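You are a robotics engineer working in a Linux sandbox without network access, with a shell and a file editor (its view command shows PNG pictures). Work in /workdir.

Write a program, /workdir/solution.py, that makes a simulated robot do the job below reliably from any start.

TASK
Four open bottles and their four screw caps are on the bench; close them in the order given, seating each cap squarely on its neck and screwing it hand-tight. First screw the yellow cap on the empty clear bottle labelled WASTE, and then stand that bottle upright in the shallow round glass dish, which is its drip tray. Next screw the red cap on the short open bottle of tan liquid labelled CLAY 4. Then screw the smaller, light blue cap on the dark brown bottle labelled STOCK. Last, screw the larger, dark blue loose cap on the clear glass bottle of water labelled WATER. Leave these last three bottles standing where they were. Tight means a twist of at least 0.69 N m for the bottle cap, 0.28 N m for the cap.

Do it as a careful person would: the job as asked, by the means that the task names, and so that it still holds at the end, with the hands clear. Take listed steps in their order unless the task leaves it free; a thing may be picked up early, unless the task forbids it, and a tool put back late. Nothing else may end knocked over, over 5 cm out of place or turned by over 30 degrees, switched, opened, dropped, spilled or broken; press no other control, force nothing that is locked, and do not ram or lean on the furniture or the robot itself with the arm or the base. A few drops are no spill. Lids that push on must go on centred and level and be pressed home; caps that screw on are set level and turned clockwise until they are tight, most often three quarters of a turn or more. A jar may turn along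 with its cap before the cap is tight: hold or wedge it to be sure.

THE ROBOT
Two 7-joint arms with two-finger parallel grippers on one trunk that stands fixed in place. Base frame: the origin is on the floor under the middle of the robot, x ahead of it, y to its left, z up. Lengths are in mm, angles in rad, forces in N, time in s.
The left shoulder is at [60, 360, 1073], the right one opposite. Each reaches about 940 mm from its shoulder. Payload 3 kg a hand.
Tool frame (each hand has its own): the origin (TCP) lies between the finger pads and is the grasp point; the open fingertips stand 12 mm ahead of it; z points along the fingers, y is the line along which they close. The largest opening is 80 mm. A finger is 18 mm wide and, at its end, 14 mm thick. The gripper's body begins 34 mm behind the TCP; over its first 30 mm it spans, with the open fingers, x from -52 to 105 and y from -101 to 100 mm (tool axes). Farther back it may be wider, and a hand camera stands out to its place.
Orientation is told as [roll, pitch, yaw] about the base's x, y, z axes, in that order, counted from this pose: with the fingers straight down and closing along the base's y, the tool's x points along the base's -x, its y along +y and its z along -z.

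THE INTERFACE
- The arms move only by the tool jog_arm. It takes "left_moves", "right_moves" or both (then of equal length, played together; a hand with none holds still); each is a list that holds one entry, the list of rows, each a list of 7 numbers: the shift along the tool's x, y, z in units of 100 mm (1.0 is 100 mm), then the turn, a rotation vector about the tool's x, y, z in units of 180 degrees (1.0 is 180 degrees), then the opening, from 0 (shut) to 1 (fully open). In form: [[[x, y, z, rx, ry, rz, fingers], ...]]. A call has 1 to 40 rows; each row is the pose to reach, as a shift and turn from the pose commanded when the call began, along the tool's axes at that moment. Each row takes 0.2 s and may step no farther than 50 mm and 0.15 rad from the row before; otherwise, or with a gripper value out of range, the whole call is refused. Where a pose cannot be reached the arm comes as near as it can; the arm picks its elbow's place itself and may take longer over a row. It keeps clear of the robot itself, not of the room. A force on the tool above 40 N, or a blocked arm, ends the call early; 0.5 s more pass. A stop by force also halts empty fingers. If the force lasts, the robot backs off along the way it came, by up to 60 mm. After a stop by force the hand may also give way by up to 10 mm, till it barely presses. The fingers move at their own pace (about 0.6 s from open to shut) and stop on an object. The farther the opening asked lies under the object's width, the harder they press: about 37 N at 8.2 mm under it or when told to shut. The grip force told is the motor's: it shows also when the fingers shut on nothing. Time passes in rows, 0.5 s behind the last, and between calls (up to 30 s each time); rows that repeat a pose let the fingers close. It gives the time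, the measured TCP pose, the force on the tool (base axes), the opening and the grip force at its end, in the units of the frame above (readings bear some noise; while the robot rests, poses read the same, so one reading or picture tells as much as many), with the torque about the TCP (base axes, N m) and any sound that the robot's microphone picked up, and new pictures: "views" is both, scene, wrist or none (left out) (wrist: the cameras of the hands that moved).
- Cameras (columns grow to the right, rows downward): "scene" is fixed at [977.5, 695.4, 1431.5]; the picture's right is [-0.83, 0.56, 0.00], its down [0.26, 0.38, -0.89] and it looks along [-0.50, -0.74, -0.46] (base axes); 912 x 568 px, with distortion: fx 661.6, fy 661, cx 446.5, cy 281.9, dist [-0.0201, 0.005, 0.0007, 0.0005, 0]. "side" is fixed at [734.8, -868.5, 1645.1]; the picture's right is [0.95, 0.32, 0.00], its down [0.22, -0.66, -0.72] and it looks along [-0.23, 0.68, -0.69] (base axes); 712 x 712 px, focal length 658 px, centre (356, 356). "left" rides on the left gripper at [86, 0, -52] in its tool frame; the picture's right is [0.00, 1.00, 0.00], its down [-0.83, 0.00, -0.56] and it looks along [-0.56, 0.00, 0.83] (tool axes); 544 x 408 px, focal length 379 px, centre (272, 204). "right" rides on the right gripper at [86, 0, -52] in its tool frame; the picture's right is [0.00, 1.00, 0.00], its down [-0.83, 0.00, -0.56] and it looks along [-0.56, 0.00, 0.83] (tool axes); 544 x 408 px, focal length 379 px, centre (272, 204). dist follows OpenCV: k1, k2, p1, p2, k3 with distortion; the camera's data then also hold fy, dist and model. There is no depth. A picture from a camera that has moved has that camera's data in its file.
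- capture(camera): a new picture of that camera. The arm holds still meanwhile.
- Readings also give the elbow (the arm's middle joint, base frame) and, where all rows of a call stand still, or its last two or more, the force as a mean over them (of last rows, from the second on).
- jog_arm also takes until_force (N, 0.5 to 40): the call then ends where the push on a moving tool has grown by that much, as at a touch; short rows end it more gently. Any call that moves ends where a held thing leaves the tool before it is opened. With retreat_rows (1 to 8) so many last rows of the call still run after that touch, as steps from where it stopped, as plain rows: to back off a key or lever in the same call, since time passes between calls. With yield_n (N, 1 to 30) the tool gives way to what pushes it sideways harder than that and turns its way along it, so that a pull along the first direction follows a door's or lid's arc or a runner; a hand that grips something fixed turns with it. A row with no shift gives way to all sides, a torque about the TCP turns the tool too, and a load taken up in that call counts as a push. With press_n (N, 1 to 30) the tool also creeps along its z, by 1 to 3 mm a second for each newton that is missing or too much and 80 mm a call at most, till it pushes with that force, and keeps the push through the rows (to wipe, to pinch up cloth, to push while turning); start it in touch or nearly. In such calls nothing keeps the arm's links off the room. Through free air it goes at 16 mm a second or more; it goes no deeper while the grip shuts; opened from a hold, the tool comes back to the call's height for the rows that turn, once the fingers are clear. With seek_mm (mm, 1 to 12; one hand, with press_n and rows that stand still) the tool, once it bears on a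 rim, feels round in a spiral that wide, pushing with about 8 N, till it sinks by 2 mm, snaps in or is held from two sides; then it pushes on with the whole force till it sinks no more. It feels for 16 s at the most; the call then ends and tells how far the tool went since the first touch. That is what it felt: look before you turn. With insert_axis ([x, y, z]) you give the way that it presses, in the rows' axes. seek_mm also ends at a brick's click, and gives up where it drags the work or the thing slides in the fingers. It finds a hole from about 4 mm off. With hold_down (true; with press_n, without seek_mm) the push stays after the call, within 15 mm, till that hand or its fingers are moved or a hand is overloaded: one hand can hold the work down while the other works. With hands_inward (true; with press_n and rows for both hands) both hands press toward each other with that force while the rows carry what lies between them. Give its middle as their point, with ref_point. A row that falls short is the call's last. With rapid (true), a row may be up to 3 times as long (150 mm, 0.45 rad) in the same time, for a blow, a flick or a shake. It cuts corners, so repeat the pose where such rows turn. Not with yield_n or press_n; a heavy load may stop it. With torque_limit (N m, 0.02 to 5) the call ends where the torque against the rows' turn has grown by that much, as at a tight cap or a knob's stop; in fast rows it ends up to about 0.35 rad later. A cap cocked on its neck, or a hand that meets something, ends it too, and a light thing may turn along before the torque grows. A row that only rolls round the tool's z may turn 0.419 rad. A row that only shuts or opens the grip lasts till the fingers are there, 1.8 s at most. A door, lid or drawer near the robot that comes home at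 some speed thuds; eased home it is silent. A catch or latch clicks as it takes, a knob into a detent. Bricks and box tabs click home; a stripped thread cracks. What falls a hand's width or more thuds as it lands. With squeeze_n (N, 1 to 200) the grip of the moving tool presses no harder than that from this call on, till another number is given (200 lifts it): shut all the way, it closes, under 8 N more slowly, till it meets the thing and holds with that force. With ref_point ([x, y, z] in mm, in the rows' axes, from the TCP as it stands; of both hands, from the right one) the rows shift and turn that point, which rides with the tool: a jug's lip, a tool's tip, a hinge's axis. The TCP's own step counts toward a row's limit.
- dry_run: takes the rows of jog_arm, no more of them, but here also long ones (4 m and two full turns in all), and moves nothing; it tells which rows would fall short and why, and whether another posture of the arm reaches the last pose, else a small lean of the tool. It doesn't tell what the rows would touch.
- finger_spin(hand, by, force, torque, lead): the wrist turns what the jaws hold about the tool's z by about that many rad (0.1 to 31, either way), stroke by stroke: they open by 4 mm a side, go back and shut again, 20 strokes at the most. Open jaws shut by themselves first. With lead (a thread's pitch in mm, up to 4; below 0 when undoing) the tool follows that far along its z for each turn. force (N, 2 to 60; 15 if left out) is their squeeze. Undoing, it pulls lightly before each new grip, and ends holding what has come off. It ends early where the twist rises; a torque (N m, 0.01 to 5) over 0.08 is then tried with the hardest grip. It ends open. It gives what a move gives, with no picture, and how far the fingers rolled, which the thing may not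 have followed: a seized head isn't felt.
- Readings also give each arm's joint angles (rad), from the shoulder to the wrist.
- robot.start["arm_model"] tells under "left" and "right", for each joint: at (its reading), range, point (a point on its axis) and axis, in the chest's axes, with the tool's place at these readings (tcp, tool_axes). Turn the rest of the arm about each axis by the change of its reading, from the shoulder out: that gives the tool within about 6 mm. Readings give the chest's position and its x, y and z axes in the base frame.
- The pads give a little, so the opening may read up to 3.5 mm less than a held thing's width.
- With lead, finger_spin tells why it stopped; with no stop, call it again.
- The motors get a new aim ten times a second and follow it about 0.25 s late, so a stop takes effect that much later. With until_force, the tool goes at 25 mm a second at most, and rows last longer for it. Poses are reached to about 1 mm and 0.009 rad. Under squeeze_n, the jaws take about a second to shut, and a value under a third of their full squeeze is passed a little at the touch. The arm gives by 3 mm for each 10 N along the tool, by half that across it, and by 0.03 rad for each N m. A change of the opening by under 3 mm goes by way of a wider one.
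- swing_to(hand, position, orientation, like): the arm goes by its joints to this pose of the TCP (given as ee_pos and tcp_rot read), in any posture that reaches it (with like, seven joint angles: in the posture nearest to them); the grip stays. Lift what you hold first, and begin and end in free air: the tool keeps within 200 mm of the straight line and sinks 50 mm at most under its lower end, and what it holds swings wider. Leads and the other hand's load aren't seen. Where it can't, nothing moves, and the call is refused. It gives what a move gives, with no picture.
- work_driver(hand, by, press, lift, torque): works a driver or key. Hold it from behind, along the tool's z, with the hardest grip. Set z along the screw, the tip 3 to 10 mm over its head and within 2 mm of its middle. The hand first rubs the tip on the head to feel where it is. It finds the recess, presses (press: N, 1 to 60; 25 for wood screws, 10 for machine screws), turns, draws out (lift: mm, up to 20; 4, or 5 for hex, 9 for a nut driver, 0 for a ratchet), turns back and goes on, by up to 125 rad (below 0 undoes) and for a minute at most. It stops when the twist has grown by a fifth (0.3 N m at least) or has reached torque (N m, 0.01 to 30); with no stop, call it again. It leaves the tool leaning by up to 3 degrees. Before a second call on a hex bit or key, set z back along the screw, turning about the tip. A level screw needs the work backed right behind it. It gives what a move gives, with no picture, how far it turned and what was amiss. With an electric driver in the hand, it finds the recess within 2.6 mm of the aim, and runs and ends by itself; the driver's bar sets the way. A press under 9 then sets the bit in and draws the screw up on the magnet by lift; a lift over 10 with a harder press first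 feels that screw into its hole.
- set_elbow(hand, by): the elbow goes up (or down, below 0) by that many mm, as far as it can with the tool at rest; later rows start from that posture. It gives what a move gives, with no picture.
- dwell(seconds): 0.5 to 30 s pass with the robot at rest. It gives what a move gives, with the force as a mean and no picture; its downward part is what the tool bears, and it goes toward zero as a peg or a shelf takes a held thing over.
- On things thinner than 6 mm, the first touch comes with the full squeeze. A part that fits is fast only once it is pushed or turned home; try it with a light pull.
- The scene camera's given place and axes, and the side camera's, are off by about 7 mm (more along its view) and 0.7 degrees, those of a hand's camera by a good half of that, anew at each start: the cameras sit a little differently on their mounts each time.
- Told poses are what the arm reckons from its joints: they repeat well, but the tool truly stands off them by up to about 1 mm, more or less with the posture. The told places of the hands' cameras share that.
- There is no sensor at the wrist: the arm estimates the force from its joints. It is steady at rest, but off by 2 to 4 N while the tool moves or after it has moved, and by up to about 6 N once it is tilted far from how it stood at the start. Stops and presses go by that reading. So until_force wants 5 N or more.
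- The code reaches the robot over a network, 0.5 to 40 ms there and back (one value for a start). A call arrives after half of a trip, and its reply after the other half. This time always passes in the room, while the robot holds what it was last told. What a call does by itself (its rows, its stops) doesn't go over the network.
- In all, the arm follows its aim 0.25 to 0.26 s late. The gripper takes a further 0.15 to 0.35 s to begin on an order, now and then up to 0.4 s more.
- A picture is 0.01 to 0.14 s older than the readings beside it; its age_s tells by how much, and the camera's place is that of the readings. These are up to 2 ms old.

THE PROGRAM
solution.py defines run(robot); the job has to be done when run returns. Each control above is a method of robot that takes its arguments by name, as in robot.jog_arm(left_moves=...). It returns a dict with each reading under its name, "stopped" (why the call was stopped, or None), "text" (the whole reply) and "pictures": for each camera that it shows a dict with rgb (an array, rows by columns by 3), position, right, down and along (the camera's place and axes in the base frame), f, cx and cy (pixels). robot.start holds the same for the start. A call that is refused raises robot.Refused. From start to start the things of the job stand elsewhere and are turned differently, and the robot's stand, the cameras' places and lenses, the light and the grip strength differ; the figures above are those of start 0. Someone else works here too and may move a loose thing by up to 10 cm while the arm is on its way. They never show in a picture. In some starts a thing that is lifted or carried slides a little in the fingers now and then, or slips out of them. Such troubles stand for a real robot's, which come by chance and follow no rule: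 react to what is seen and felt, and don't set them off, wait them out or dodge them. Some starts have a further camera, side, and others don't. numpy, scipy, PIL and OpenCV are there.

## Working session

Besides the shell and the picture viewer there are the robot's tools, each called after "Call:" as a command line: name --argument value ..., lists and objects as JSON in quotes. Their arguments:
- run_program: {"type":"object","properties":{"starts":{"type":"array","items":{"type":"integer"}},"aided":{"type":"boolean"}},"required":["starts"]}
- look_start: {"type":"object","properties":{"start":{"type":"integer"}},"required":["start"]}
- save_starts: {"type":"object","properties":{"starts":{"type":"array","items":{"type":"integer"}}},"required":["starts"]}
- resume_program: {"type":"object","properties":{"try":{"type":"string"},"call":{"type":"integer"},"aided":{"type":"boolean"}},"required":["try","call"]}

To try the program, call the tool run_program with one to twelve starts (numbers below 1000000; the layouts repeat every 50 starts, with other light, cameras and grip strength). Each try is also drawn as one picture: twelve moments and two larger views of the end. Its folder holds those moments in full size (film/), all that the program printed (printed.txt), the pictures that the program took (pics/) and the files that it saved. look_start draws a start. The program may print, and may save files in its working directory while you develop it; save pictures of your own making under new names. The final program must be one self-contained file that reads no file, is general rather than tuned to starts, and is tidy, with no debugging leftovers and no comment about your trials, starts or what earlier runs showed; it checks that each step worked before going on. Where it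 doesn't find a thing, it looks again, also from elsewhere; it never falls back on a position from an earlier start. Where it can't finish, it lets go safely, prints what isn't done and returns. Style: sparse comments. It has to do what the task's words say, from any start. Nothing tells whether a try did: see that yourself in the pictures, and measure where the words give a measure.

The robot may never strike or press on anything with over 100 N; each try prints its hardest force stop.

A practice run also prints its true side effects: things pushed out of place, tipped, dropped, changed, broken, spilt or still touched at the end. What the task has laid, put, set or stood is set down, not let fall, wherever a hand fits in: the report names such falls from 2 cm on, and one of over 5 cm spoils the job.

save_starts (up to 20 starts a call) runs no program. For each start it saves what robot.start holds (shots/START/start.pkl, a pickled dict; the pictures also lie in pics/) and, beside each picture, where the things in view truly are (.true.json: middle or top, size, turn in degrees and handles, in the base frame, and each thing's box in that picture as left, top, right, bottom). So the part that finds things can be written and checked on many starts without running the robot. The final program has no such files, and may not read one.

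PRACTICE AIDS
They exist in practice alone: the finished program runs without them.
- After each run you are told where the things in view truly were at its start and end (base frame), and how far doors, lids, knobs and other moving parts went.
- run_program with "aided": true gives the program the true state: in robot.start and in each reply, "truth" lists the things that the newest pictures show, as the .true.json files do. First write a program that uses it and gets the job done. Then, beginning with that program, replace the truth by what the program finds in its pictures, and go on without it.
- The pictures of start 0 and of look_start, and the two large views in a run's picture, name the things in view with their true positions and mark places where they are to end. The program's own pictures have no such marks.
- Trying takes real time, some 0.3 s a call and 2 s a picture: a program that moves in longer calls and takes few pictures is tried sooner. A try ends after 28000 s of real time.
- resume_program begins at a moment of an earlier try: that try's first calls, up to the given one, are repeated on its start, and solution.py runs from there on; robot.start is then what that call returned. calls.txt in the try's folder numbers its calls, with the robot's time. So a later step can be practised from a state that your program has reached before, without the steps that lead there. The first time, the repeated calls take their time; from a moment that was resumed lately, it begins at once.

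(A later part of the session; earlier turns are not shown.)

```bash
cd /workdir && ls . src dev runs && cat src/p0_head.py && cat src/p1_vision.py
```

```text
.:
dev
mont.py
pics
runs
shots
solution.py
src
start0
summ.py
v

dev:
base0.py
col.py
e1.py
e2.py
e3.py
e4.py
handview.py
kin0.py
ov.py
shapes.pkl
sv.py
t1.py
tp.py
tv.py
vis0.py

runs:
003_start0
004_start0
005_start0
006_start0
007_start0
007_start10
007_start16
007_start18
007_start2
007_start20
007_start27
007_start29

src:
p0_head.py
p1_vision.py
p2_kin.py
p3_plan.py
"""Screws four caps on four bottles and stands the waste bottle in its dish."""
import heapq
import math
from collections import namedtuple

import cv2
import numpy as np
from scipy import ndimage
from scipy.spatial import cKDTree
from scipy.spatial.transform import Rotation as Rot

BENCH = 900.0
UP = np.array([0.0, 0.0, 1.0])
TOOL_DOWN = np.diag([-1.0, 1.0, -1.0])

# Things are bodies of revolution. A profile lists (radius, height); a single pair is a visible ring.
# A colour is a box of log(red / green), log(blue / green) and brightness, against the bench's grey.
Kind = namedtuple('Kind', 'radius height colour body neck ring', defaults=(None, None))
GLASS = [(33.5, 0.6), (35.0, 5.0), (34.9, 96.5), (32.6, 100.0), (29.3, 107.0)]
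GLASS_NECK = [(21.6, 120.0), (20.6, 140.1)]
WIDE_CAP = [(28.2, 0.6), (27.0, 20.7), (25.7, 24.7)]
KINDS = {
    'yellow cap': Kind(28.5, 26, ((0.0, 0.3), (-4.0, -0.55), (0.2, 9)), WIDE_CAP),
    'red cap': Kind(28.5, 31, ((0.45, 4.0), (-0.08, 0.5), (0.15, 9)), [(28.1, 0.4), (27.0, 25.9), (25.9, 29.6)]),
    'light blue cap': Kind(23.5, 26, ((-0.45, -0.08), (0.25, 0.66), (0.25, 9)), [(23.6, 0.7), (23.5, 25.1)]),
    'dark blue cap': Kind(28.5, 26, ((-0.8, 0.0), (0.55, 4.0), (0.15, 9)), WIDE_CAP),
    'CLAY 4 bottle': Kind(32, 114, ((0.07, 0.28), (-0.42, -0.09), (0.4, 9)),
                          [(29.2, 3.8), (30.0, 5.3), (29.3, 68.6), (27.9, 73.9)],
                          [(21.8, 96.0), (20.6, 114.3)], [(18.7, 92.2)]),
    'STOCK bottle': Kind(35, 136, ((0.04, 1.0), (-0.15, 0.15), (0.0, 0.42)),
                         [(33.9, 2.5), (35.0, 4.9), (34.7, 85.6), (32.6, 93.0)], [(18.3, 112.0), (18.3, 136.1)]),
    'WASTE bottle': Kind(35, 140, ((-0.2, -0.04), (-0.09, -0.012), (0.2, 1.3)), GLASS, GLASS_NECK),
    'WATER bottle': Kind(35, 140, ((-0.2, -0.035), (-0.02, 0.05), (0.3, 1.6)), GLASS, GLASS_NECK, [(32.8, 77.1)]),
    'dish': Kind(44, 14, None, None, None, [(43.3, 15.0)]),
}


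def unit(v):
    return v / np.maximum(np.linalg.norm(v, axis=-1, keepdims=True), 1e-9)


def dot(a, b):
    return (a * b).sum(-1)


def wrap(a):
    return (a + math.pi) % (2 * math.pi) - math.pi


def heading(angle):
    return np.array([math.cos(angle), math.sin(angle)])


def above(xy, height):
    return np.array([xy[0], xy[1], BENCH + height])


def distance(a, b):
    return float(np.hypot(a[0] - b[0], a[1] - b[1]))


class Thing:
    def __init__(self, name, xy=None):
        self.name, self.kind, self.xy = name, KINDS[name], xy
        self.foot = 0.0
        self.cap, self.cap_level = None, 0.0

    @property
    def top(self):
        return self.foot + (self.cap_level + self.cap.kind.height if self.cap else self.kind.height)

    def profiles(self):
        kind = self.kind
        head = [(r, z + self.cap_level) for r, z in self.cap.kind.body] if self.cap else kind.neck
        ring = None if self.cap and kind.ring and kind.ring[0][1] > self.cap_level - 10 else kind.ring
        return [p for p in (kind.body, head, ring) if p]

    def cylinders(self):
        """The solid as (radius, top) pairs."""
        if not self.kind.neck:
            return [(self.kind.radius, self.top)]
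        head = self.cap.kind.radius if self.cap else self.kind.neck[0][0] + 1
        return [(self.kind.radius, self.foot + self.kind.height - 32), (head, self.top)]

    def at(self, xy):
        twin = Thing(self.name, np.array(xy, float))
        twin.foot, twin.cap, twin.cap_level = self.foot, self.cap, self.cap_level
        return twin


def contour(profile, foot, eye):
    """The closed curve on a convex profile that an eye above it sees as its outline."""
    r, z = np.array(profile).T
    phi = np.linspace(0, 2 * math.pi, 73)
    radial = np.stack([np.cos(phi), np.sin(phi), 0 * phi], 1)
    sight = eye - foot
    k = np.argmax((r - (radial @ sight)[:, None]) / np.maximum(sight[2] - z, 1.0), 1)
    return foot + radial * r[k, None] + np.outer(z[k], UP)


class View:
    """A hand camera's picture. mount, shared by the camera's views, corrects its told place."""

    def __init__(self, picture, mount, tcp, tool, opening):
        self.mount = mount
        self.told_place = np.array(picture['position'], float)
        self.told_axes = np.array([picture['right'], picture['down'], picture['along']], float)
        self.f, self.centre = picture['f'], np.array([picture['cx'], picture['cy']]) - 0.5
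        rgb = np.asarray(picture['rgb'], np.float32)
        self.size = np.array(rgb.shape[1::-1])
        self.blocked = np.zeros(rgb.shape[:2], np.uint8)
        for side in (1, -1):
            finger = [(x, side * (opening / 2 + y), z) for x in (-13, 14)
                      for y, z in ((-7, 18), (20, 18), (-7, -34), (36, -34))]
            self.fill(self.blocked, tcp + np.array(finger) @ tool.T)
        soft = cv2.GaussianBlur(rgb, (0, 0), 1.5) + 1
        pixels = soft[::3, ::3][self.blocked[::3, ::3] == 0]
        pixels = pixels[pixels.min(1) >= 0.75 * np.percentile(pixels.min(1), 88)]
        grey = np.median(pixels, 0)
        self.image = cv2.GaussianBlur(rgb, (0, 0), 0.8) / grey
        soft = soft / grey + 0.03
        self.tone = np.dstack([np.log(soft[..., 0] / soft[..., 1]), np.log(soft[..., 2] / soft[..., 1]), soft.max(2)])

    def pose(self, nudge=0.0):
        mount = self.mount + nudge
        return (self.told_place + mount[:3] @ self.told_axes,
                Rot.from_rotvec(mount[3:] / 500).as_matrix() @ self.told_axes)

    @property
    def eye(self):
        return self.told_place + self.mount[:3] @ self.told_axes

    def project(self, points, nudge=0.0):
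        place, axes = self.pose(nudge)
        d = (points - place) @ axes.T
        return self.centre + np.clip(self.f * d[..., :2] / np.maximum(d[..., 2:], 1.0), -9e3, 9e3)

    def fill(self, mask, points, value=1):
        cv2.fillConvexPoly(mask, cv2.convexHull(np.rint(self.project(points)).astype(np.int32)), value)

    def lookup(self, image, uv, outside):
        cell = np.rint(uv).astype(int)
        inside = ((cell >= 3) & (cell < self.size - 3)).all(-1)
        cell = cell * inside[..., None]
        return np.where(inside, image[cell[..., 1], cell[..., 0]], outside)

    def coloured(self, colour):
        low, high = np.array(colour, np.float32).T
        return ((self.tone >= low) & (self.tone <= high)).all(2)

    def contours(self, thing):
        return [contour(p, above(thing.xy, thing.foot), self.eye) for p in thing.profiles()]

    def hidden(self, things, behind=None):
        """Pixels covered by the fingers and by the things (those in front of `behind`, if given)."""
        mask = self.blocked.copy()
        for thing in things:
            if behind is not None:
                nearer = distance(thing.xy, self.eye) < distance(behind.xy, self.eye)
                if thing.name == behind.name or not thing.kind.body or not nearer:
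                    continue
            if (above(thing.xy, thing.top) - self.eye) @ self.told_axes[2] > 40:
                for curve in self.contours(thing):
                    self.fill(mask, curve)
        return cv2.dilate(mask, np.ones((7, 7), np.uint8))

    def outline(self, thing, hidden):
        """Visible points on a thing's edges, their normals in the picture, and their share of all."""
        if (above(thing.xy, thing.top) - self.eye) @ self.told_axes[2] < 45:
            return np.zeros((0, 3)), np.zeros((0, 2)), 0.0
        profiles, curves = thing.profiles(), self.contours(thing)
        points, normals, total = [], [], 0
        for i, curve in enumerate(curves):
            uv = self.project(curve)
            length = np.r_[0, np.cumsum(np.linalg.norm(np.diff(uv, axis=0), axis=1))]
            t = np.interp(np.arange(0, length[-1] - 1, max(3, length[-1] / 200)), length, np.arange(len(uv)))
            j = t.astype(int)
            p = curve[j] + (t - j)[:, None] * (curve[j + 1] - curve[j])
            own = np.zeros_like(hidden)
            for k, other in enumerate(curves):
                if k != i and len(profiles[k]) > 1 and (len(profiles[i]) > 1 or thing.cap and k == 1):
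                    if not (thing.cap and i == 1):
                        self.fill(own, other)
            here = self.project(p)
            edge = self.lookup(cv2.dilate(own, np.ones((5, 5), np.uint8)), here, 0) == 0
            seen = edge & (self.lookup(hidden, here, 1) == 0)
            total += edge.sum()
            points.append(p[seen])
            normals.append((unit(uv[j + 1] - uv[j])[:, ::-1] * [1, -1])[seen])
        points = np.concatenate(points)
        return points, np.concatenate(normals), len(points) / max(total, 1)

    def edges(self, uv, normals, reach):
        """Offsets and strengths (0 to 1) of the edges that cross each normal within `reach` pixels."""
        steps = np.arange(-reach - 2, reach + 3)
        line = uv[:, None] + steps[:, None] * normals[:, None]
        along = (normals[:, ::-1] * [-1, 1])[:, None]
        strips = [cv2.remap(self.image, (line + k * along).astype(np.float32), None, cv2.INTER_LINEAR,
                            borderMode=cv2.BORDER_REPLICATE) for k in (-2, -1, 0, 1, 2)]
        mean = sum(strips) / 5
        slope = np.linalg.norm(mean[:, 2:] - mean[:, :-2], axis=2)
        askew = np.linalg.norm(strips[4] - strips[0], axis=2)[:, 2:-2] / 2
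        left, mid, right = slope[:, :-2], slope[:, 1:-1], slope[:, 2:]
        peak = (mid > left) & (mid >= right) & (askew < 0.5 * mid)
        shift = np.clip(0.5 * (left - right) / np.minimum(left - 2 * mid + right, -1e-6), -0.5, 0.5)
        return steps[2:-2] + shift, peak * np.clip((mid - 0.015) / 0.045, 0, 1)

    def evidence(self, thing, others):
        """(share of the thing in view, how well its edges show, how well its colour shows)."""
        hidden = self.hidden(others, thing)
        points, normals, share = self.outline(thing, hidden)
        if len(points) < 12:
            return 0.0, 0.0, 0.0
        offset, strength = self.edges(self.project(points), normals, 3)
        edge = (strength * np.exp(-0.5 * (offset / 1.5) ** 2)).max(1).mean()
        if not thing.kind.colour:
            return share, edge, 1.0
        core = np.zeros_like(hidden)
        self.fill(core, contour(thing.kind.body, above(thing.xy, thing.foot), self.eye))
        match = self.coloured(thing.kind.colour)
        if thing.cap:
            lid = np.zeros_like(hidden)
            self.fill(lid, self.contours(thing)[1])
            core, match = core | lid, np.where(lid, self.coloured(thing.cap.kind.colour), match)
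        core = (core > 0) & (hidden == 0)
        return share, edge, (match & core).sum() / max(core.sum(), 1)


def belief(thing, views, others):
    """(how much of the thing the views cover, 0 to 1 for how well it shows at its place)."""
    share, edge, colour = np.array([v.evidence(thing, others) for v in views]).T
    weight = share ** 2 / max((share ** 2).sum(), 1e-9)
    return share.max(), float(weight @ (edge * np.minimum(colour / 0.4, 1)))


def refine(things, views, others, reaches=(5, 3, 2, 2), mounts=()):
    """Fits the things' places, and the given camera mounts, to the edges in the views."""
    first = 2 * len(things)
    for reach in reaches:
        size = first + 6 * len(mounts)
        normal = np.diag(np.r_[np.full(first, 0.02), np.full(size - first, 0.4)])
        rhs = np.r_[np.zeros(first), -0.4 * np.ravel(mounts)]
        for view in views:
            slots = [first + 6 * k for k, m in enumerate(mounts) if m is view.mount]
            for i, thing in enumerate(things):
                points, normals, _ = view.outline(thing, view.hidden(others, thing))
                if len(points) < 12:
                    continue
                uv = view.project(points)
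                offset, strength = view.edges(uv, normals, reach)
                strength = strength / (1 + (3 * offset / reach) ** 2)
                best = np.arange(len(uv)), strength.argmax(1)
                offset, weight = offset[best], strength[best]
                if (weight > 0).mean() < 0.35:
                    continue
                moved = [view.project(points + e) for e in np.eye(3)[:2]]
                columns = [2 * i, 2 * i + 1]
                for slot in slots:
                    moved += [view.project(points, e) for e in np.eye(6)]
                    columns += range(slot, slot + 6)
                jacobian = np.array([dot(m - uv, normals) for m in moved])
                normal[np.ix_(columns, columns)] += (jacobian * weight) @ jacobian.T
                rhs[columns] += jacobian @ (weight * offset)
        step = np.linalg.solve(normal, rhs)
        for i, thing in enumerate(things):
            thing.xy = thing.xy + step[2 * i:2 * i + 2]
        for k, mount in enumerate(mounts):
            mount += step[first + 6 * k:first + 6 * k + 6]


def snap(thing, views, others, span=18):
    """Moves a thing to the place nearby where most edges agree with its outline."""
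    grid = np.mgrid[-span:span + 0.1:1.0, -span:span + 0.1:1.0].reshape(2, -1).T
    score = np.zeros(len(grid))
    for view in views:
        points, normals, _ = view.outline(thing, view.hidden(others, thing))
        if len(points) < 12:
            continue
        uv = view.project(points)
        gain = np.array([dot(view.project(points + e) - uv, normals) for e in np.eye(3)[:2]])
        shifts = np.rint(grid @ gain).astype(int)
        reach = int(np.abs(shifts).max())
        strength = ndimage.gaussian_filter1d(view.edges(uv, normals, reach)[1], 1.2, axis=1)
        score += strength[np.arange(len(uv)), shifts + reach].sum(1)
    if score.max() > 0:
        thing.xy = thing.xy + grid[score.argmax()]


class Grid:
    """Square cells over the ground that the arms can cover."""

    def __init__(self, cell):
        self.cell, self.corner = cell, np.array([-100.0, -1150.0])
        self.shape = (int(1250 / cell), int(2300 / cell))
        self.xy = self.corner + cell * np.moveaxis(np.indices(self.shape), 0, -1)

    def level(self, height):
        return np.dstack([self.xy, np.full(self.shape, BENCH + height)])

    def index(self, xy):
        cell = np.clip(np.rint((xy[..., :2] - self.corner) / self.cell).astype(int), 0, np.array(self.shape) - 1)
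        return cell[..., 0], cell[..., 1]


def candidates(thing, views, count):
    """Likely places of a thing, by its colour or, if it has none, by its ring."""
    grid = Grid(5.0 if thing.kind.colour else 2.5)
    votes, looks = np.zeros(grid.shape), np.zeros(grid.shape)
    for view in views:
        if thing.kind.colour:
            low, high = thing.kind.body[0][1], thing.kind.body[-1][1]
            low = min(thing.kind.ring[0][1], high) - 30 if thing.kind.ring else low
            layers = [(thing.kind.colour, np.linspace(low, high, 5)[1:4])]
            if thing.cap:
                layers = [(thing.cap.kind.colour, thing.cap_level + np.array([6, 13, 20]))]
            for colour, heights in layers:
                blur = 0.45 * thing.kind.radius * view.f / (view.eye[2] - BENCH + 60)
                match = cv2.GaussianBlur(view.coloured(colour).astype(np.float32), (0, 0), blur)
                for height in heights:
                    uv = view.project(grid.level(thing.foot + height))
                    seen = view.lookup(view.blocked, uv, 1) == 0
                    votes += seen * view.lookup(match, uv, 0)
                    looks += seen
        else:
            radius, height = thing.kind.ring[0]
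            grey = view.image.mean(2)
            line = np.abs(cv2.GaussianBlur(grey, (0, 0), 0.8) - cv2.GaussianBlur(grey, (0, 0), 2.5))
            line = cv2.GaussianBlur(np.minimum(line, 0.04) / 0.04, (0, 0), 1.0)
            uv = view.project(grid.level(height))
            seen = (view.lookup(view.blocked, uv, 1) == 0).astype(np.float32)
            line = seen * view.lookup(line, uv, 0).astype(np.float32)
            r = grid.cell * np.hypot(*np.mgrid[-26:27, -26:27])
            ring, beside = np.abs(r - radius) < 2, np.abs(np.abs(r - radius) - 11) < 3
            kernel = (ring / ring.sum() - beside / beside.sum()).astype(np.float32)
            votes += 3 * cv2.filter2D(line, -1, kernel)
            looks += 3 * cv2.filter2D(seen, -1, (ring / ring.sum()).astype(np.float32))
    score = votes / (looks + 2)
    peaks = (score == ndimage.maximum_filter(score, int(45 / grid.cell))) & (score > 0.04)
    return grid.xy[peaks][np.argsort(-score[peaks])[:count]]


def find(thing, views, others, allowed=lambda xy: True):
    """The best supported (place, belief) of a thing in the views; other things' places are taken."""
    best = (None, 0.0)
    places = [xy for xy in candidates(thing, views, 30) if allowed(xy)]
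    for xy in places[:4]:
        twin = thing.at(xy)
        snap(twin, views, others)
        refine([twin], views, others, (4, 2))
        covered, score = belief(twin, views, others)
        taken = any(o.name != thing.name and o.kind.body and distance(o.xy, twin.xy) < 35 for o in others)
        if covered > 0.5 and not taken and score > best[1]:
            best = (twin.xy, score)
    return best
```

```bash
cd /workdir && cat src/p2_kin.py src/p3_plan.py && cat dev/tp.py
```

```text
def twist_between(a, b, axis):
    return np.arctan2(dot(np.cross(a, b), axis), dot(a, b) - dot(a, axis) * dot(b, axis))


class Chain:
    """Kinematics of one arm, from the model that the robot tells."""

    def __init__(self, model, start):
        chest = np.array(start['chest axes']).T
        origin = np.array(start['chest position'])
        self.at = np.array(model['at'])
        self.lo, self.hi = np.array(model['range']).T
        self.point = np.array(model['point']) @ chest.T + origin
        self.axis = unit(np.array(model['axis']) @ chest.T)
        self.tcp = chest @ model['tcp'] + origin
        self.tool = chest @ np.array(model['tool_axes']).T
        P, A = self.point, self.axis
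        self.shoulder = P[0]
        upper, fore = P[3] - P[0], P[4] - P[3]
        self.upper, self.fore = np.linalg.norm(upper), np.linalg.norm(fore)
        self.upper_skew = math.acos(abs(unit(upper) @ A[2]))
        self.fore_skew = math.acos(abs(unit(fore) @ A[4]))
        self.wrist = self.tool.T @ (P[5] - self.tcp)
        self.a6, self.a7 = self.tool.T @ A[5], self.tool.T @ A[6]
        self.sign = np.sign([upper @ A[2], np.cross(upper, fore) @ A[3], fore @ A[4]])
        self.zero = self.at - self.twists(list(A), self.tool[:, 0])

    @staticmethod
    def twists(axes, tool_x):
        a = [np.array([0.0, 1.0, 0.0])] + axes + [tool_x]
        return np.stack([twist_between(a[i], a[i + 2], a[i + 1]) for i in range(7)], -1)

    def forward(self, q):
        R, t, points, axes = np.eye(3), np.zeros(3), [], []
        for p, a, d in zip(self.point, self.axis, np.asarray(q) - self.at):
            points.append(R @ p + t)
            axes.append(R @ a)
            turn = Rot.from_rotvec(a * d).as_matrix()
            t = t + R @ (p - turn @ p)
            R = R @ turn
        return R @ self.tcp + t, R @ self.tool, np.array(points), np.array(axes)

    def postures(self, p, R, n=60):
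        """All sampled joint solutions for a tool pose, each with its margin to the limits."""
        q7 = np.linspace(self.lo[6], self.hi[6], n)
        back = Rot.from_rotvec(np.outer(self.at[6] - q7, self.a7))
        wrist = p + back.apply(self.wrist) @ R.T
        a6 = back.apply(self.a6) @ R.T
        line = wrist - self.shoulder
        d = np.linalg.norm(line, axis=1)
        line = line / d[:, None]
        at_wrist = np.arccos(np.clip((d * d + self.fore ** 2 - self.upper ** 2) / (2 * d * self.fore), -1, 1))
        at_shoulder = np.arccos(np.clip((d * d + self.upper ** 2 - self.fore ** 2) / (2 * d * self.upper), -1, 1))
        e1 = unit(line - dot(line, a6)[:, None] * a6)
        e2 = np.cross(a6, e1)
        c = np.cos(at_wrist + self.fore_skew) / np.maximum(dot(line, e1), 1e-6)
        ok = np.tile((c < 1) & (d < self.upper + self.fore), 2)
        s = np.sqrt(np.maximum(1 - c * c, 0))
        a5 = np.concatenate([c[:, None] * e1 + k * s[:, None] * e2 for k in (1, -1)])[ok]
        line, a6 = np.tile(line, (2, 1))[ok], np.tile(a6, (2, 1))[ok]
        lean = np.tile(at_shoulder + self.upper_skew, 2)[ok, None]
        side = -unit(a5 - dot(a5, line)[:, None] * line)
        a3 = np.cos(lean) * line + np.sin(lean) * side
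        a4 = np.cross(side, line)
        a1 = np.broadcast_to(self.axis[0], a3.shape)
        a7 = np.broadcast_to(R @ self.a7, a3.shape)
        a2 = unit(np.cross(a1, a3))
        s3, s4, s5 = self.sign
        q = np.concatenate([self.twists([a1, k * a2, s3 * a3, s4 * a4, s5 * a5, a6, a7], R[:, 0]) for k in (1, -1)])
        mid = (self.lo + self.hi) / 2
        q = mid + wrap(q + self.zero - mid)
        margin = np.minimum(q - self.lo, self.hi - q).min(1) if len(q) else np.zeros(0)
        return q[margin > 0], margin[margin > 0]

    def balls(self, q):
        """Spheres (centres, radii) that cover the elbow, the forearm and the wrist."""
        tcp, tool, points, axes = self.forward(q)
        elbow, wrist = points[3], points[4]
        start = wrist - dot(wrist - elbow, axes[4]) * axes[4]
        centres = [elbow, *np.linspace(start, wrist, 5)[1:], wrist + 70 * axes[5], wrist - 70 * axes[5],
                   tcp - 215 * tool[:, 2], tcp - 150 * tool[:, 2]]
        return np.array(centres), np.array([95, 75, 75, 75, 60, 55, 55, 58, 50])


def box_points(x, y, z, pitch=8):
    axes = [np.linspace(a, b, int((b - a) / pitch) + 2) for a, b in (x, y, z)]
    points = np.stack(np.meshgrid(*axes, indexing='ij'), -1)
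    shell = np.ones(points.shape[:3], bool)
    shell[1:-1, 1:-1, 1:-1] = False
    return points[shell]


CAMERA_AXES = np.array([[0.83, 0, 0.56], [0, 1, 0], [-0.56, 0, 0.83]])
PALM = np.concatenate([
    box_points((-20, 20), (-102, 102), (-55, -34)),
    box_points((-26, 26), (-104, 104), (-125, -55), 13),
    box_points((-33, 33), (-93, 93), (-152, -112), 14),
    box_points((-52, -28), (-17, 17), (-82, -45), 5),
    box_points((-13, 13), (-13, 13), (-13, 13), 4) @ CAMERA_AXES + [94, 0, -65],
    np.linspace((30, 0, -88), (80, 0, -68), 8),
    [(45 * math.cos(a), 45 * math.sin(a), z) for a in np.arange(0, 6.28, 0.314) for z in range(-260, -109, 15)]])
FINGER = np.concatenate([box_points((-9.5, 9.5), (0, 15), (-7, 12)), box_points((-10, 10), (4, 22), (-20, -7)),
                         box_points((-11, 11), (10, 27), (-34, -20))])

OPEN = 80.0
BITE = 4.0
HOLD_SHORT = 5.0
YAW_STEP = math.radians(10)
TILTS = np.radians([0, -10, 10, -20, 20, -28, 28])
WRIST_REACH = (330.0, 703.0)

Stroke = namedtuple('Stroke', 'arm tilt first last')
Hold = namedtuple('Hold', 'arm azimuth height standoff posture')
Route = namedtuple('Route', 'arm tilt offset lift path')


def hand_points(tcp, tool, opening=OPEN):
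    finger = FINGER + [0, opening / 2, 0]
    return tcp + np.concatenate([PALM, finger, finger * [1, -1, 1]]) @ tool.T


def from_above(yaw, tilt=0.0):
    return Rot.from_euler('xyz', [0, tilt, yaw]).as_matrix() @ TOOL_DOWN


def from_side(azimuth):
    ahead = np.r_[heading(azimuth), 0]
    return np.stack([UP, np.cross(ahead, UP), ahead], 1)


def hold_pose(xy, hold, back=HOLD_SHORT, height=None):
    return above(xy - back * heading(hold.azimuth), height or hold.height), from_side(hold.azimuth)


def longest_run(flags):
    edges = np.flatnonzero(np.diff(np.r_[0, np.asarray(flags, int), 0])).reshape(-1, 2)
    return max(edges, key=lambda run: run[1] - run[0], default=(0, 0))


class Planner:
    """Chooses grips, holds and routes that keep clear of the things and of the bench's other gear."""

    def __init__(self, arms, bench):
        self.arms, self.bench = arms, bench
        self.obstacles = []

    def without(self, things, *left_out):
        self.obstacles = [t for t in things if t.name not in [x.name for x in left_out]]
        return self

    def gaps(self, points):
        gap = points[:, 2] - BENCH - self.bench.height[self.bench.grid.index(points)]
        for thing in self.obstacles:
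            radial = np.hypot(points[:, 0] - thing.xy[0], points[:, 1] - thing.xy[1])
            for radius, top in thing.cylinders():
                gap = np.minimum(gap, np.maximum(radial - radius, points[:, 2] - BENCH - top))
        return gap

    def clear(self, tcp, tool, opening=OPEN, margin=3.5):
        return self.gaps(hand_points(tcp, tool, opening)).min() >= margin

    def stroke(self, arm, xy, height, tilt, hold=None):
        """The longest clockwise sweep of a hand that grips from above."""
        yaws = arm.bearing(xy) + arm.yaw_offsets()
        tcp = above(xy, height)
        if hold:
            other = cKDTree(hand_points(*hold_pose(xy, hold)))
            centres, radii = hold.arm.chain.balls(hold.posture[-1])

        def free(yaw):
            tool = from_above(yaw, tilt)
            if not (arm.reaches(tcp, tool) and arm.reaches(tcp + 45 * UP, tool, 8) and self.clear(tcp, tool, 72)):
                return False
            if not hold:
                return True
            posture = arm.natural(tcp, tool)
            if posture is None or other.query(hand_points(tcp, tool), distance_upper_bound=9)[0].min() < 8:
                return False
            own, sizes = arm.chain.balls(posture)
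            return (np.linalg.norm(own[:, None] - centres, axis=2) - sizes[:, None] - radii).min() > 25

        start, end = longest_run([free(yaw) for yaw in yaws])
        return Stroke(arm, tilt, yaws[end - 1], yaws[start]) if end > start else None

    def best_stroke(self, arms, xy, height, hold=None, least=0.6):
        best, best_worth = None, -math.inf
        for tilt in TILTS:
            if best_worth >= 2.0 - 4 * abs(tilt):
                break
            for arm in arms:
                stroke = self.stroke(arm, xy, height, tilt, hold)
                if stroke and stroke.first - stroke.last >= least:
                    worth = min(stroke.first - stroke.last, 2.0) - 4 * abs(tilt)
                    if worth > best_worth:
                        best, best_worth = stroke, worth
        return best

    def holds(self, arm, xy):
        """Level grips round a bottle's body, the roomiest first."""
        found = []
        for azimuth in arm.bearing(xy) + np.radians(np.arange(-100, 101, 8)):
            for height in (58.0, 68.0):
                hold = Hold(arm, azimuth, height, 0, None)
                tcp, tool = hold_pose(xy, hold)
                if distance(tcp - 207 * tool[:, 2], arm.chain.shoulder) > WRIST_REACH[1]:
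                    break
                room = []
                for back in (HOLD_SHORT, 22, 40, 58):
                    points = hand_points(*hold_pose(xy, hold, back))
                    gaps = self.gaps(points)
                    if gaps.min() < 4.5:
                        break
                    room.append(gaps[gaps < points[:, 2] - BENCH].min(initial=25))
                    hold = hold._replace(standoff=back)
                if len(room) < 2:
                    continue
                postures, margin = self.hold_postures(xy, hold)
                if margin > 0.15:
                    worth = min(room) / 25 + hold.standoff / 58 + 2 * min(margin, 0.5)
                    found.append((worth, hold._replace(posture=postures)))
                break
        return [hold for _, hold in sorted(found, key=lambda pair: -pair[0])]

    def hold_postures(self, xy, hold):
        """Joint angles on the way down and in, and their least margin to the limits."""
        chain = hold.arm.chain
        way = [hold_pose(xy, hold, hold.standoff, h) for h in (260, 190, 120, hold.height)] + [hold_pose(xy, hold)]
        options = [chain.postures(*pose, 120) for pose in way]
        best = (None, 0.0)
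        if not all(len(q) for q, _ in options):
            return best
        for q, margin in sorted(zip(*options[-1]), key=lambda pair: abs(pair[0][2]))[:8]:
            postures = [q]
            for others, margins in options[-2::-1]:
                steps = np.linalg.norm(others - postures[0], axis=1)
                k = steps.argmin()
                margin = min(margin, margins[k]) if steps[k] < 0.7 else 0
                postures.insert(0, others[k])
            margin = min(margin, q[3] - 0.6, q[5]) - 0.1 * abs(q[2])
            if margin > best[1]:
                centres, radii = chain.balls(q)
                if centres[0, 2] > BENCH + 200 and (self.gaps(centres) - radii)[:-2].min() > 12:
                    best = (postures, margin)
        return best

    def tightening(self, bottle, xy):
        """A hold for one hand and a stroke for the other, with the bottle at xy."""
        height = bottle.top - BITE
        for turner in sorted(self.arms, key=lambda arm: arm.range_to(xy)):
            holder = next(arm for arm in self.arms if arm is not turner)
            if turner.range_to(xy) > 890:
                continue
            for hold in self.holds(holder, xy)[:4]:
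                stroke = self.best_stroke([turner], xy, height, hold)
                if stroke:
                    return hold, stroke
        return None

    def room(self, thing, lift=0.0):
        """For each cell, the gap round a thing whose foot is there at this height."""
        grid = self.bench.grid
        gap = grid.cell * ndimage.distance_transform_edt(self.bench.top & (self.bench.height <= max(lift - 8, 0)))
        gap -= grid.cell / 2
        for other in self.obstacles:
            if other.top > lift - 8:
                gap = np.minimum(gap, np.linalg.norm(grid.xy - other.xy, axis=2) - other.kind.radius)
        return gap - thing.kind.radius

    def spots(self, thing, near, spacing=2):
        """Roomy places on the bare bench, nearest first."""
        grid = self.bench.grid
        places = grid.xy[::spacing, ::spacing][self.room(thing)[::spacing, ::spacing] > 25]
        return places[np.argsort(np.linalg.norm(places - near, axis=1))]

    def path(self, start, goal, room):
        """A short way through the cells with room, which prefers wide gaps."""
        grid = self.bench.grid
        toll = np.where(room > 4, 1 + (np.maximum(32 - room, 0) / 9) ** 2, math.inf)
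        first, last = (tuple(int(i) for i in grid.index(np.asarray(p))) for p in (start, goal))
        for i, j in (first, last):
            patch = toll[i - 1:i + 2, j - 1:j + 2]
            patch[:] = np.minimum(patch, 30)
        queue, came = [(0.0, first, None)], {}
        while queue and last not in came:
            cost, cell, parent = heapq.heappop(queue)
            if cell in came:
                continue
            came[cell] = parent
            for di, dj in ((1, 0), (0, 1), (-1, 0), (0, -1), (1, 1), (1, -1), (-1, 1), (-1, -1)):
                to = (cell[0] + di, cell[1] + dj)
                if to not in came and 0 <= to[0] < grid.shape[0] and 0 <= to[1] < grid.shape[1] and toll[to] < 99:
                    heapq.heappush(queue, (cost + math.hypot(di, dj) * toll[to], to, cell))
        if last not in came:
            return None
        cells = [last]
        while came[cells[-1]]:
            cells.append(came[cells[-1]])
        path = np.array([start] + [grid.xy[c] for c in cells[-2:0:-1]] + [goal])
        for _ in range(3):
            path[1:-1] = (path[:-2] + 2 * path[1:-1] + path[2:]) / 4
        return path

    def route(self, thing, goal, arms):
        """How one of the arms can carry a thing to the goal, as low and as upright as may be."""
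        height = thing.top - BITE
        width = 2 * thing.cylinders()[-1][0]
        for lift in (10.0, 42.0, 160.0):
            room = self.room(thing, lift)
            for tilt in TILTS:
                for arm in arms:
                    ranges = np.linalg.norm(self.bench.grid.xy - arm.chain.shoulder[:2], axis=2)
                    ends = [arm.range_to(thing.xy), arm.range_to(goal)]
                    path = None
                    for offset in sorted(arm.yaw_offsets(), key=abs):
                        poses = [(above(xy, height), from_above(arm.bearing(xy) + offset, tilt))
                                 for xy in (thing.xy, goal)]
                        if not all(arm.reaches(p, R) and arm.reaches(p + max(lift, 45) * UP, R, 8)
                                   and self.clear(p, R, 72) for p, R in poses):
                            continue
                        if path is None:
                            span = (ranges < max(*ends, 740) + 5) & (ranges > min(*ends, 430) - 5)
                            path = self.path(thing.xy, goal, np.where(span, room, 0))
                        if path is None:
                            break
                        if all(self.clear(above(xy, height + lift), from_above(arm.bearing(xy) + offset, tilt), width)
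                               for xy in path):
                            return Route(arm, tilt, offset, lift, path)
        return None
import pickle,time,sys,json,glob
exec(''.join(open(f'src/{f}.py').read() for f in('p0_head','p1_vision','p2_kin','p3_plan')))
np.set_printoptions(precision=2,suppress=True,linewidth=200)
class A:
    def __init__(s,n,st): s.name=n;s.chain=Chain(st['arm_model'][n],st);s.side=1 if n=='left' else -1
    def bearing(self,xy): return math.atan2(xy[1]-self.chain.shoulder[1],xy[0]-self.chain.shoulder[0])
    def range_to(self,xy): return distance(xy,self.chain.shoulder)
    def yaw_offsets(self): return np.sort(self.side*YAW_STEP*np.arange(-20,11))
    def reaches(self,tcp,tool,extra=0.):
        line=tcp-207*tool[:,2]-self.chain.shoulder
        along=line@tool[:,2]
        d=math.hypot(along,np.linalg.norm(line-along*tool[:,2])-88)
        return 215<d<WRIST_REACH[1]+extra
    def natural(self,tcp,tool):
        q,m=self.chain.postures(tcp,tool,240)
        return q[np.argmin(q[:,2]**2+.3*q[:,4]**2+.1*q[:,0]**2)] if len(q) else None
class B: pass
def layout(s):
    T={}
    for f in glob.glob(f'shots/{s}/pics/*.true.json'):
        for t in json.load(open(f))['things']:
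            n={'waste bottle':'WASTE bottle','water bottle':'WATER bottle','sample bottle':'CLAY 4 bottle','lab bottle':'STOCK bottle','petri dish':'dish'}.get(t['name'])
            if t['name']=='bottle cap' and t['centre'][2]==915: n='red cap'
            if n: T[n]=Thing(n,np.array(t['centre'][:2]))
    a=math.pi/4 if s==10 else 0;R=np.array([heading(a),heading(a+math.pi/2)]).T
    for n,p in(('yellow cap',(70,80)),('dark blue cap',(-10,-460)),('light blue cap',(-10,-340))): T[n]=Thing(n,T['red cap'].xy+R@p)
    b=B();b.grid=Grid(10.);u=(b.grid.xy-T['red cap'].xy)@R+[630,280];x,y=u[...,0],u[...,1]
    b.top=x>542;b.height=np.zeros(x.shape)
    b.height[(x>822+(y+430)*.17)&(y>-450)&(y<-100)]=210;b.height[(x>845)&(y>-110)&(y<-40)]=120
    b.height[(x>870)&(y>285)&(y<475)]=80;b.height[(x>830)&(y>520)]=250;b.height[x>1000]=250
    return T,b
if __name__=='__main__':
  for s in map(int,sys.argv[1:]):
    st=pickle.load(open(f'shots/{s}/start.pkl','rb'));arms=[A('left',st),A('right',st)]
    T,b=layout(s);P=Planner(arms,b);L=list(T.values());t0=time.time();out=f'{s:2d}'
    ds=lambda k:'none' if not k else f"{k.arm.name[0]}{math.degrees(k.tilt):.0f}/{math.degrees(k.first-k.last):.0f}"
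    for c,n in(('yellow cap','WASTE bottle'),('red cap','CLAY 4 bottle'),('light blue cap','STOCK bottle'),('dark blue cap','WATER bottle')):
        c,t=T[c],T[n];L.remove(c);t.cap=c;t.cap_level=t.kind.height+4-c.kind.height;P.without(L,t)
        k=P.best_stroke([a for a in arms if a.range_to(c.xy)<790],t.xy,t.top-4)
        out+=f' | {n[:5]} {ds(k)}'
        for xy in [t.xy,*P.spots(t,t.xy)[:400]]:
            r=P.tightening(t,xy)
            if r:
                ro=P.route(t,xy,arms) if xy is not t.xy else 1
                if ro: break
        if r: out+=f" h{math.degrees(r[0].azimuth):.0f},{r[0].standoff} {ds(r[1])}"+('' if xy is t.xy else f" MOVE {distance(xy,t.xy):.0f}^{ro and ro.lift:.0f}")
        else: out+=' FAIL'
        if n[:3]=='WAS':
            t.xy=xy;ro=P.without(L,t,T['dish']).route(t,T['dish'].xy,arms);t.xy=T['dish'].xy
            out+=f" dish {ro.arm.name[0]}{math.degrees(ro.tilt):.0f}^{ro.lift:.0f}" if ro else ' dish NONE'
    print(out,'%.0fs'%(time.time()-t0),flush=True)
```

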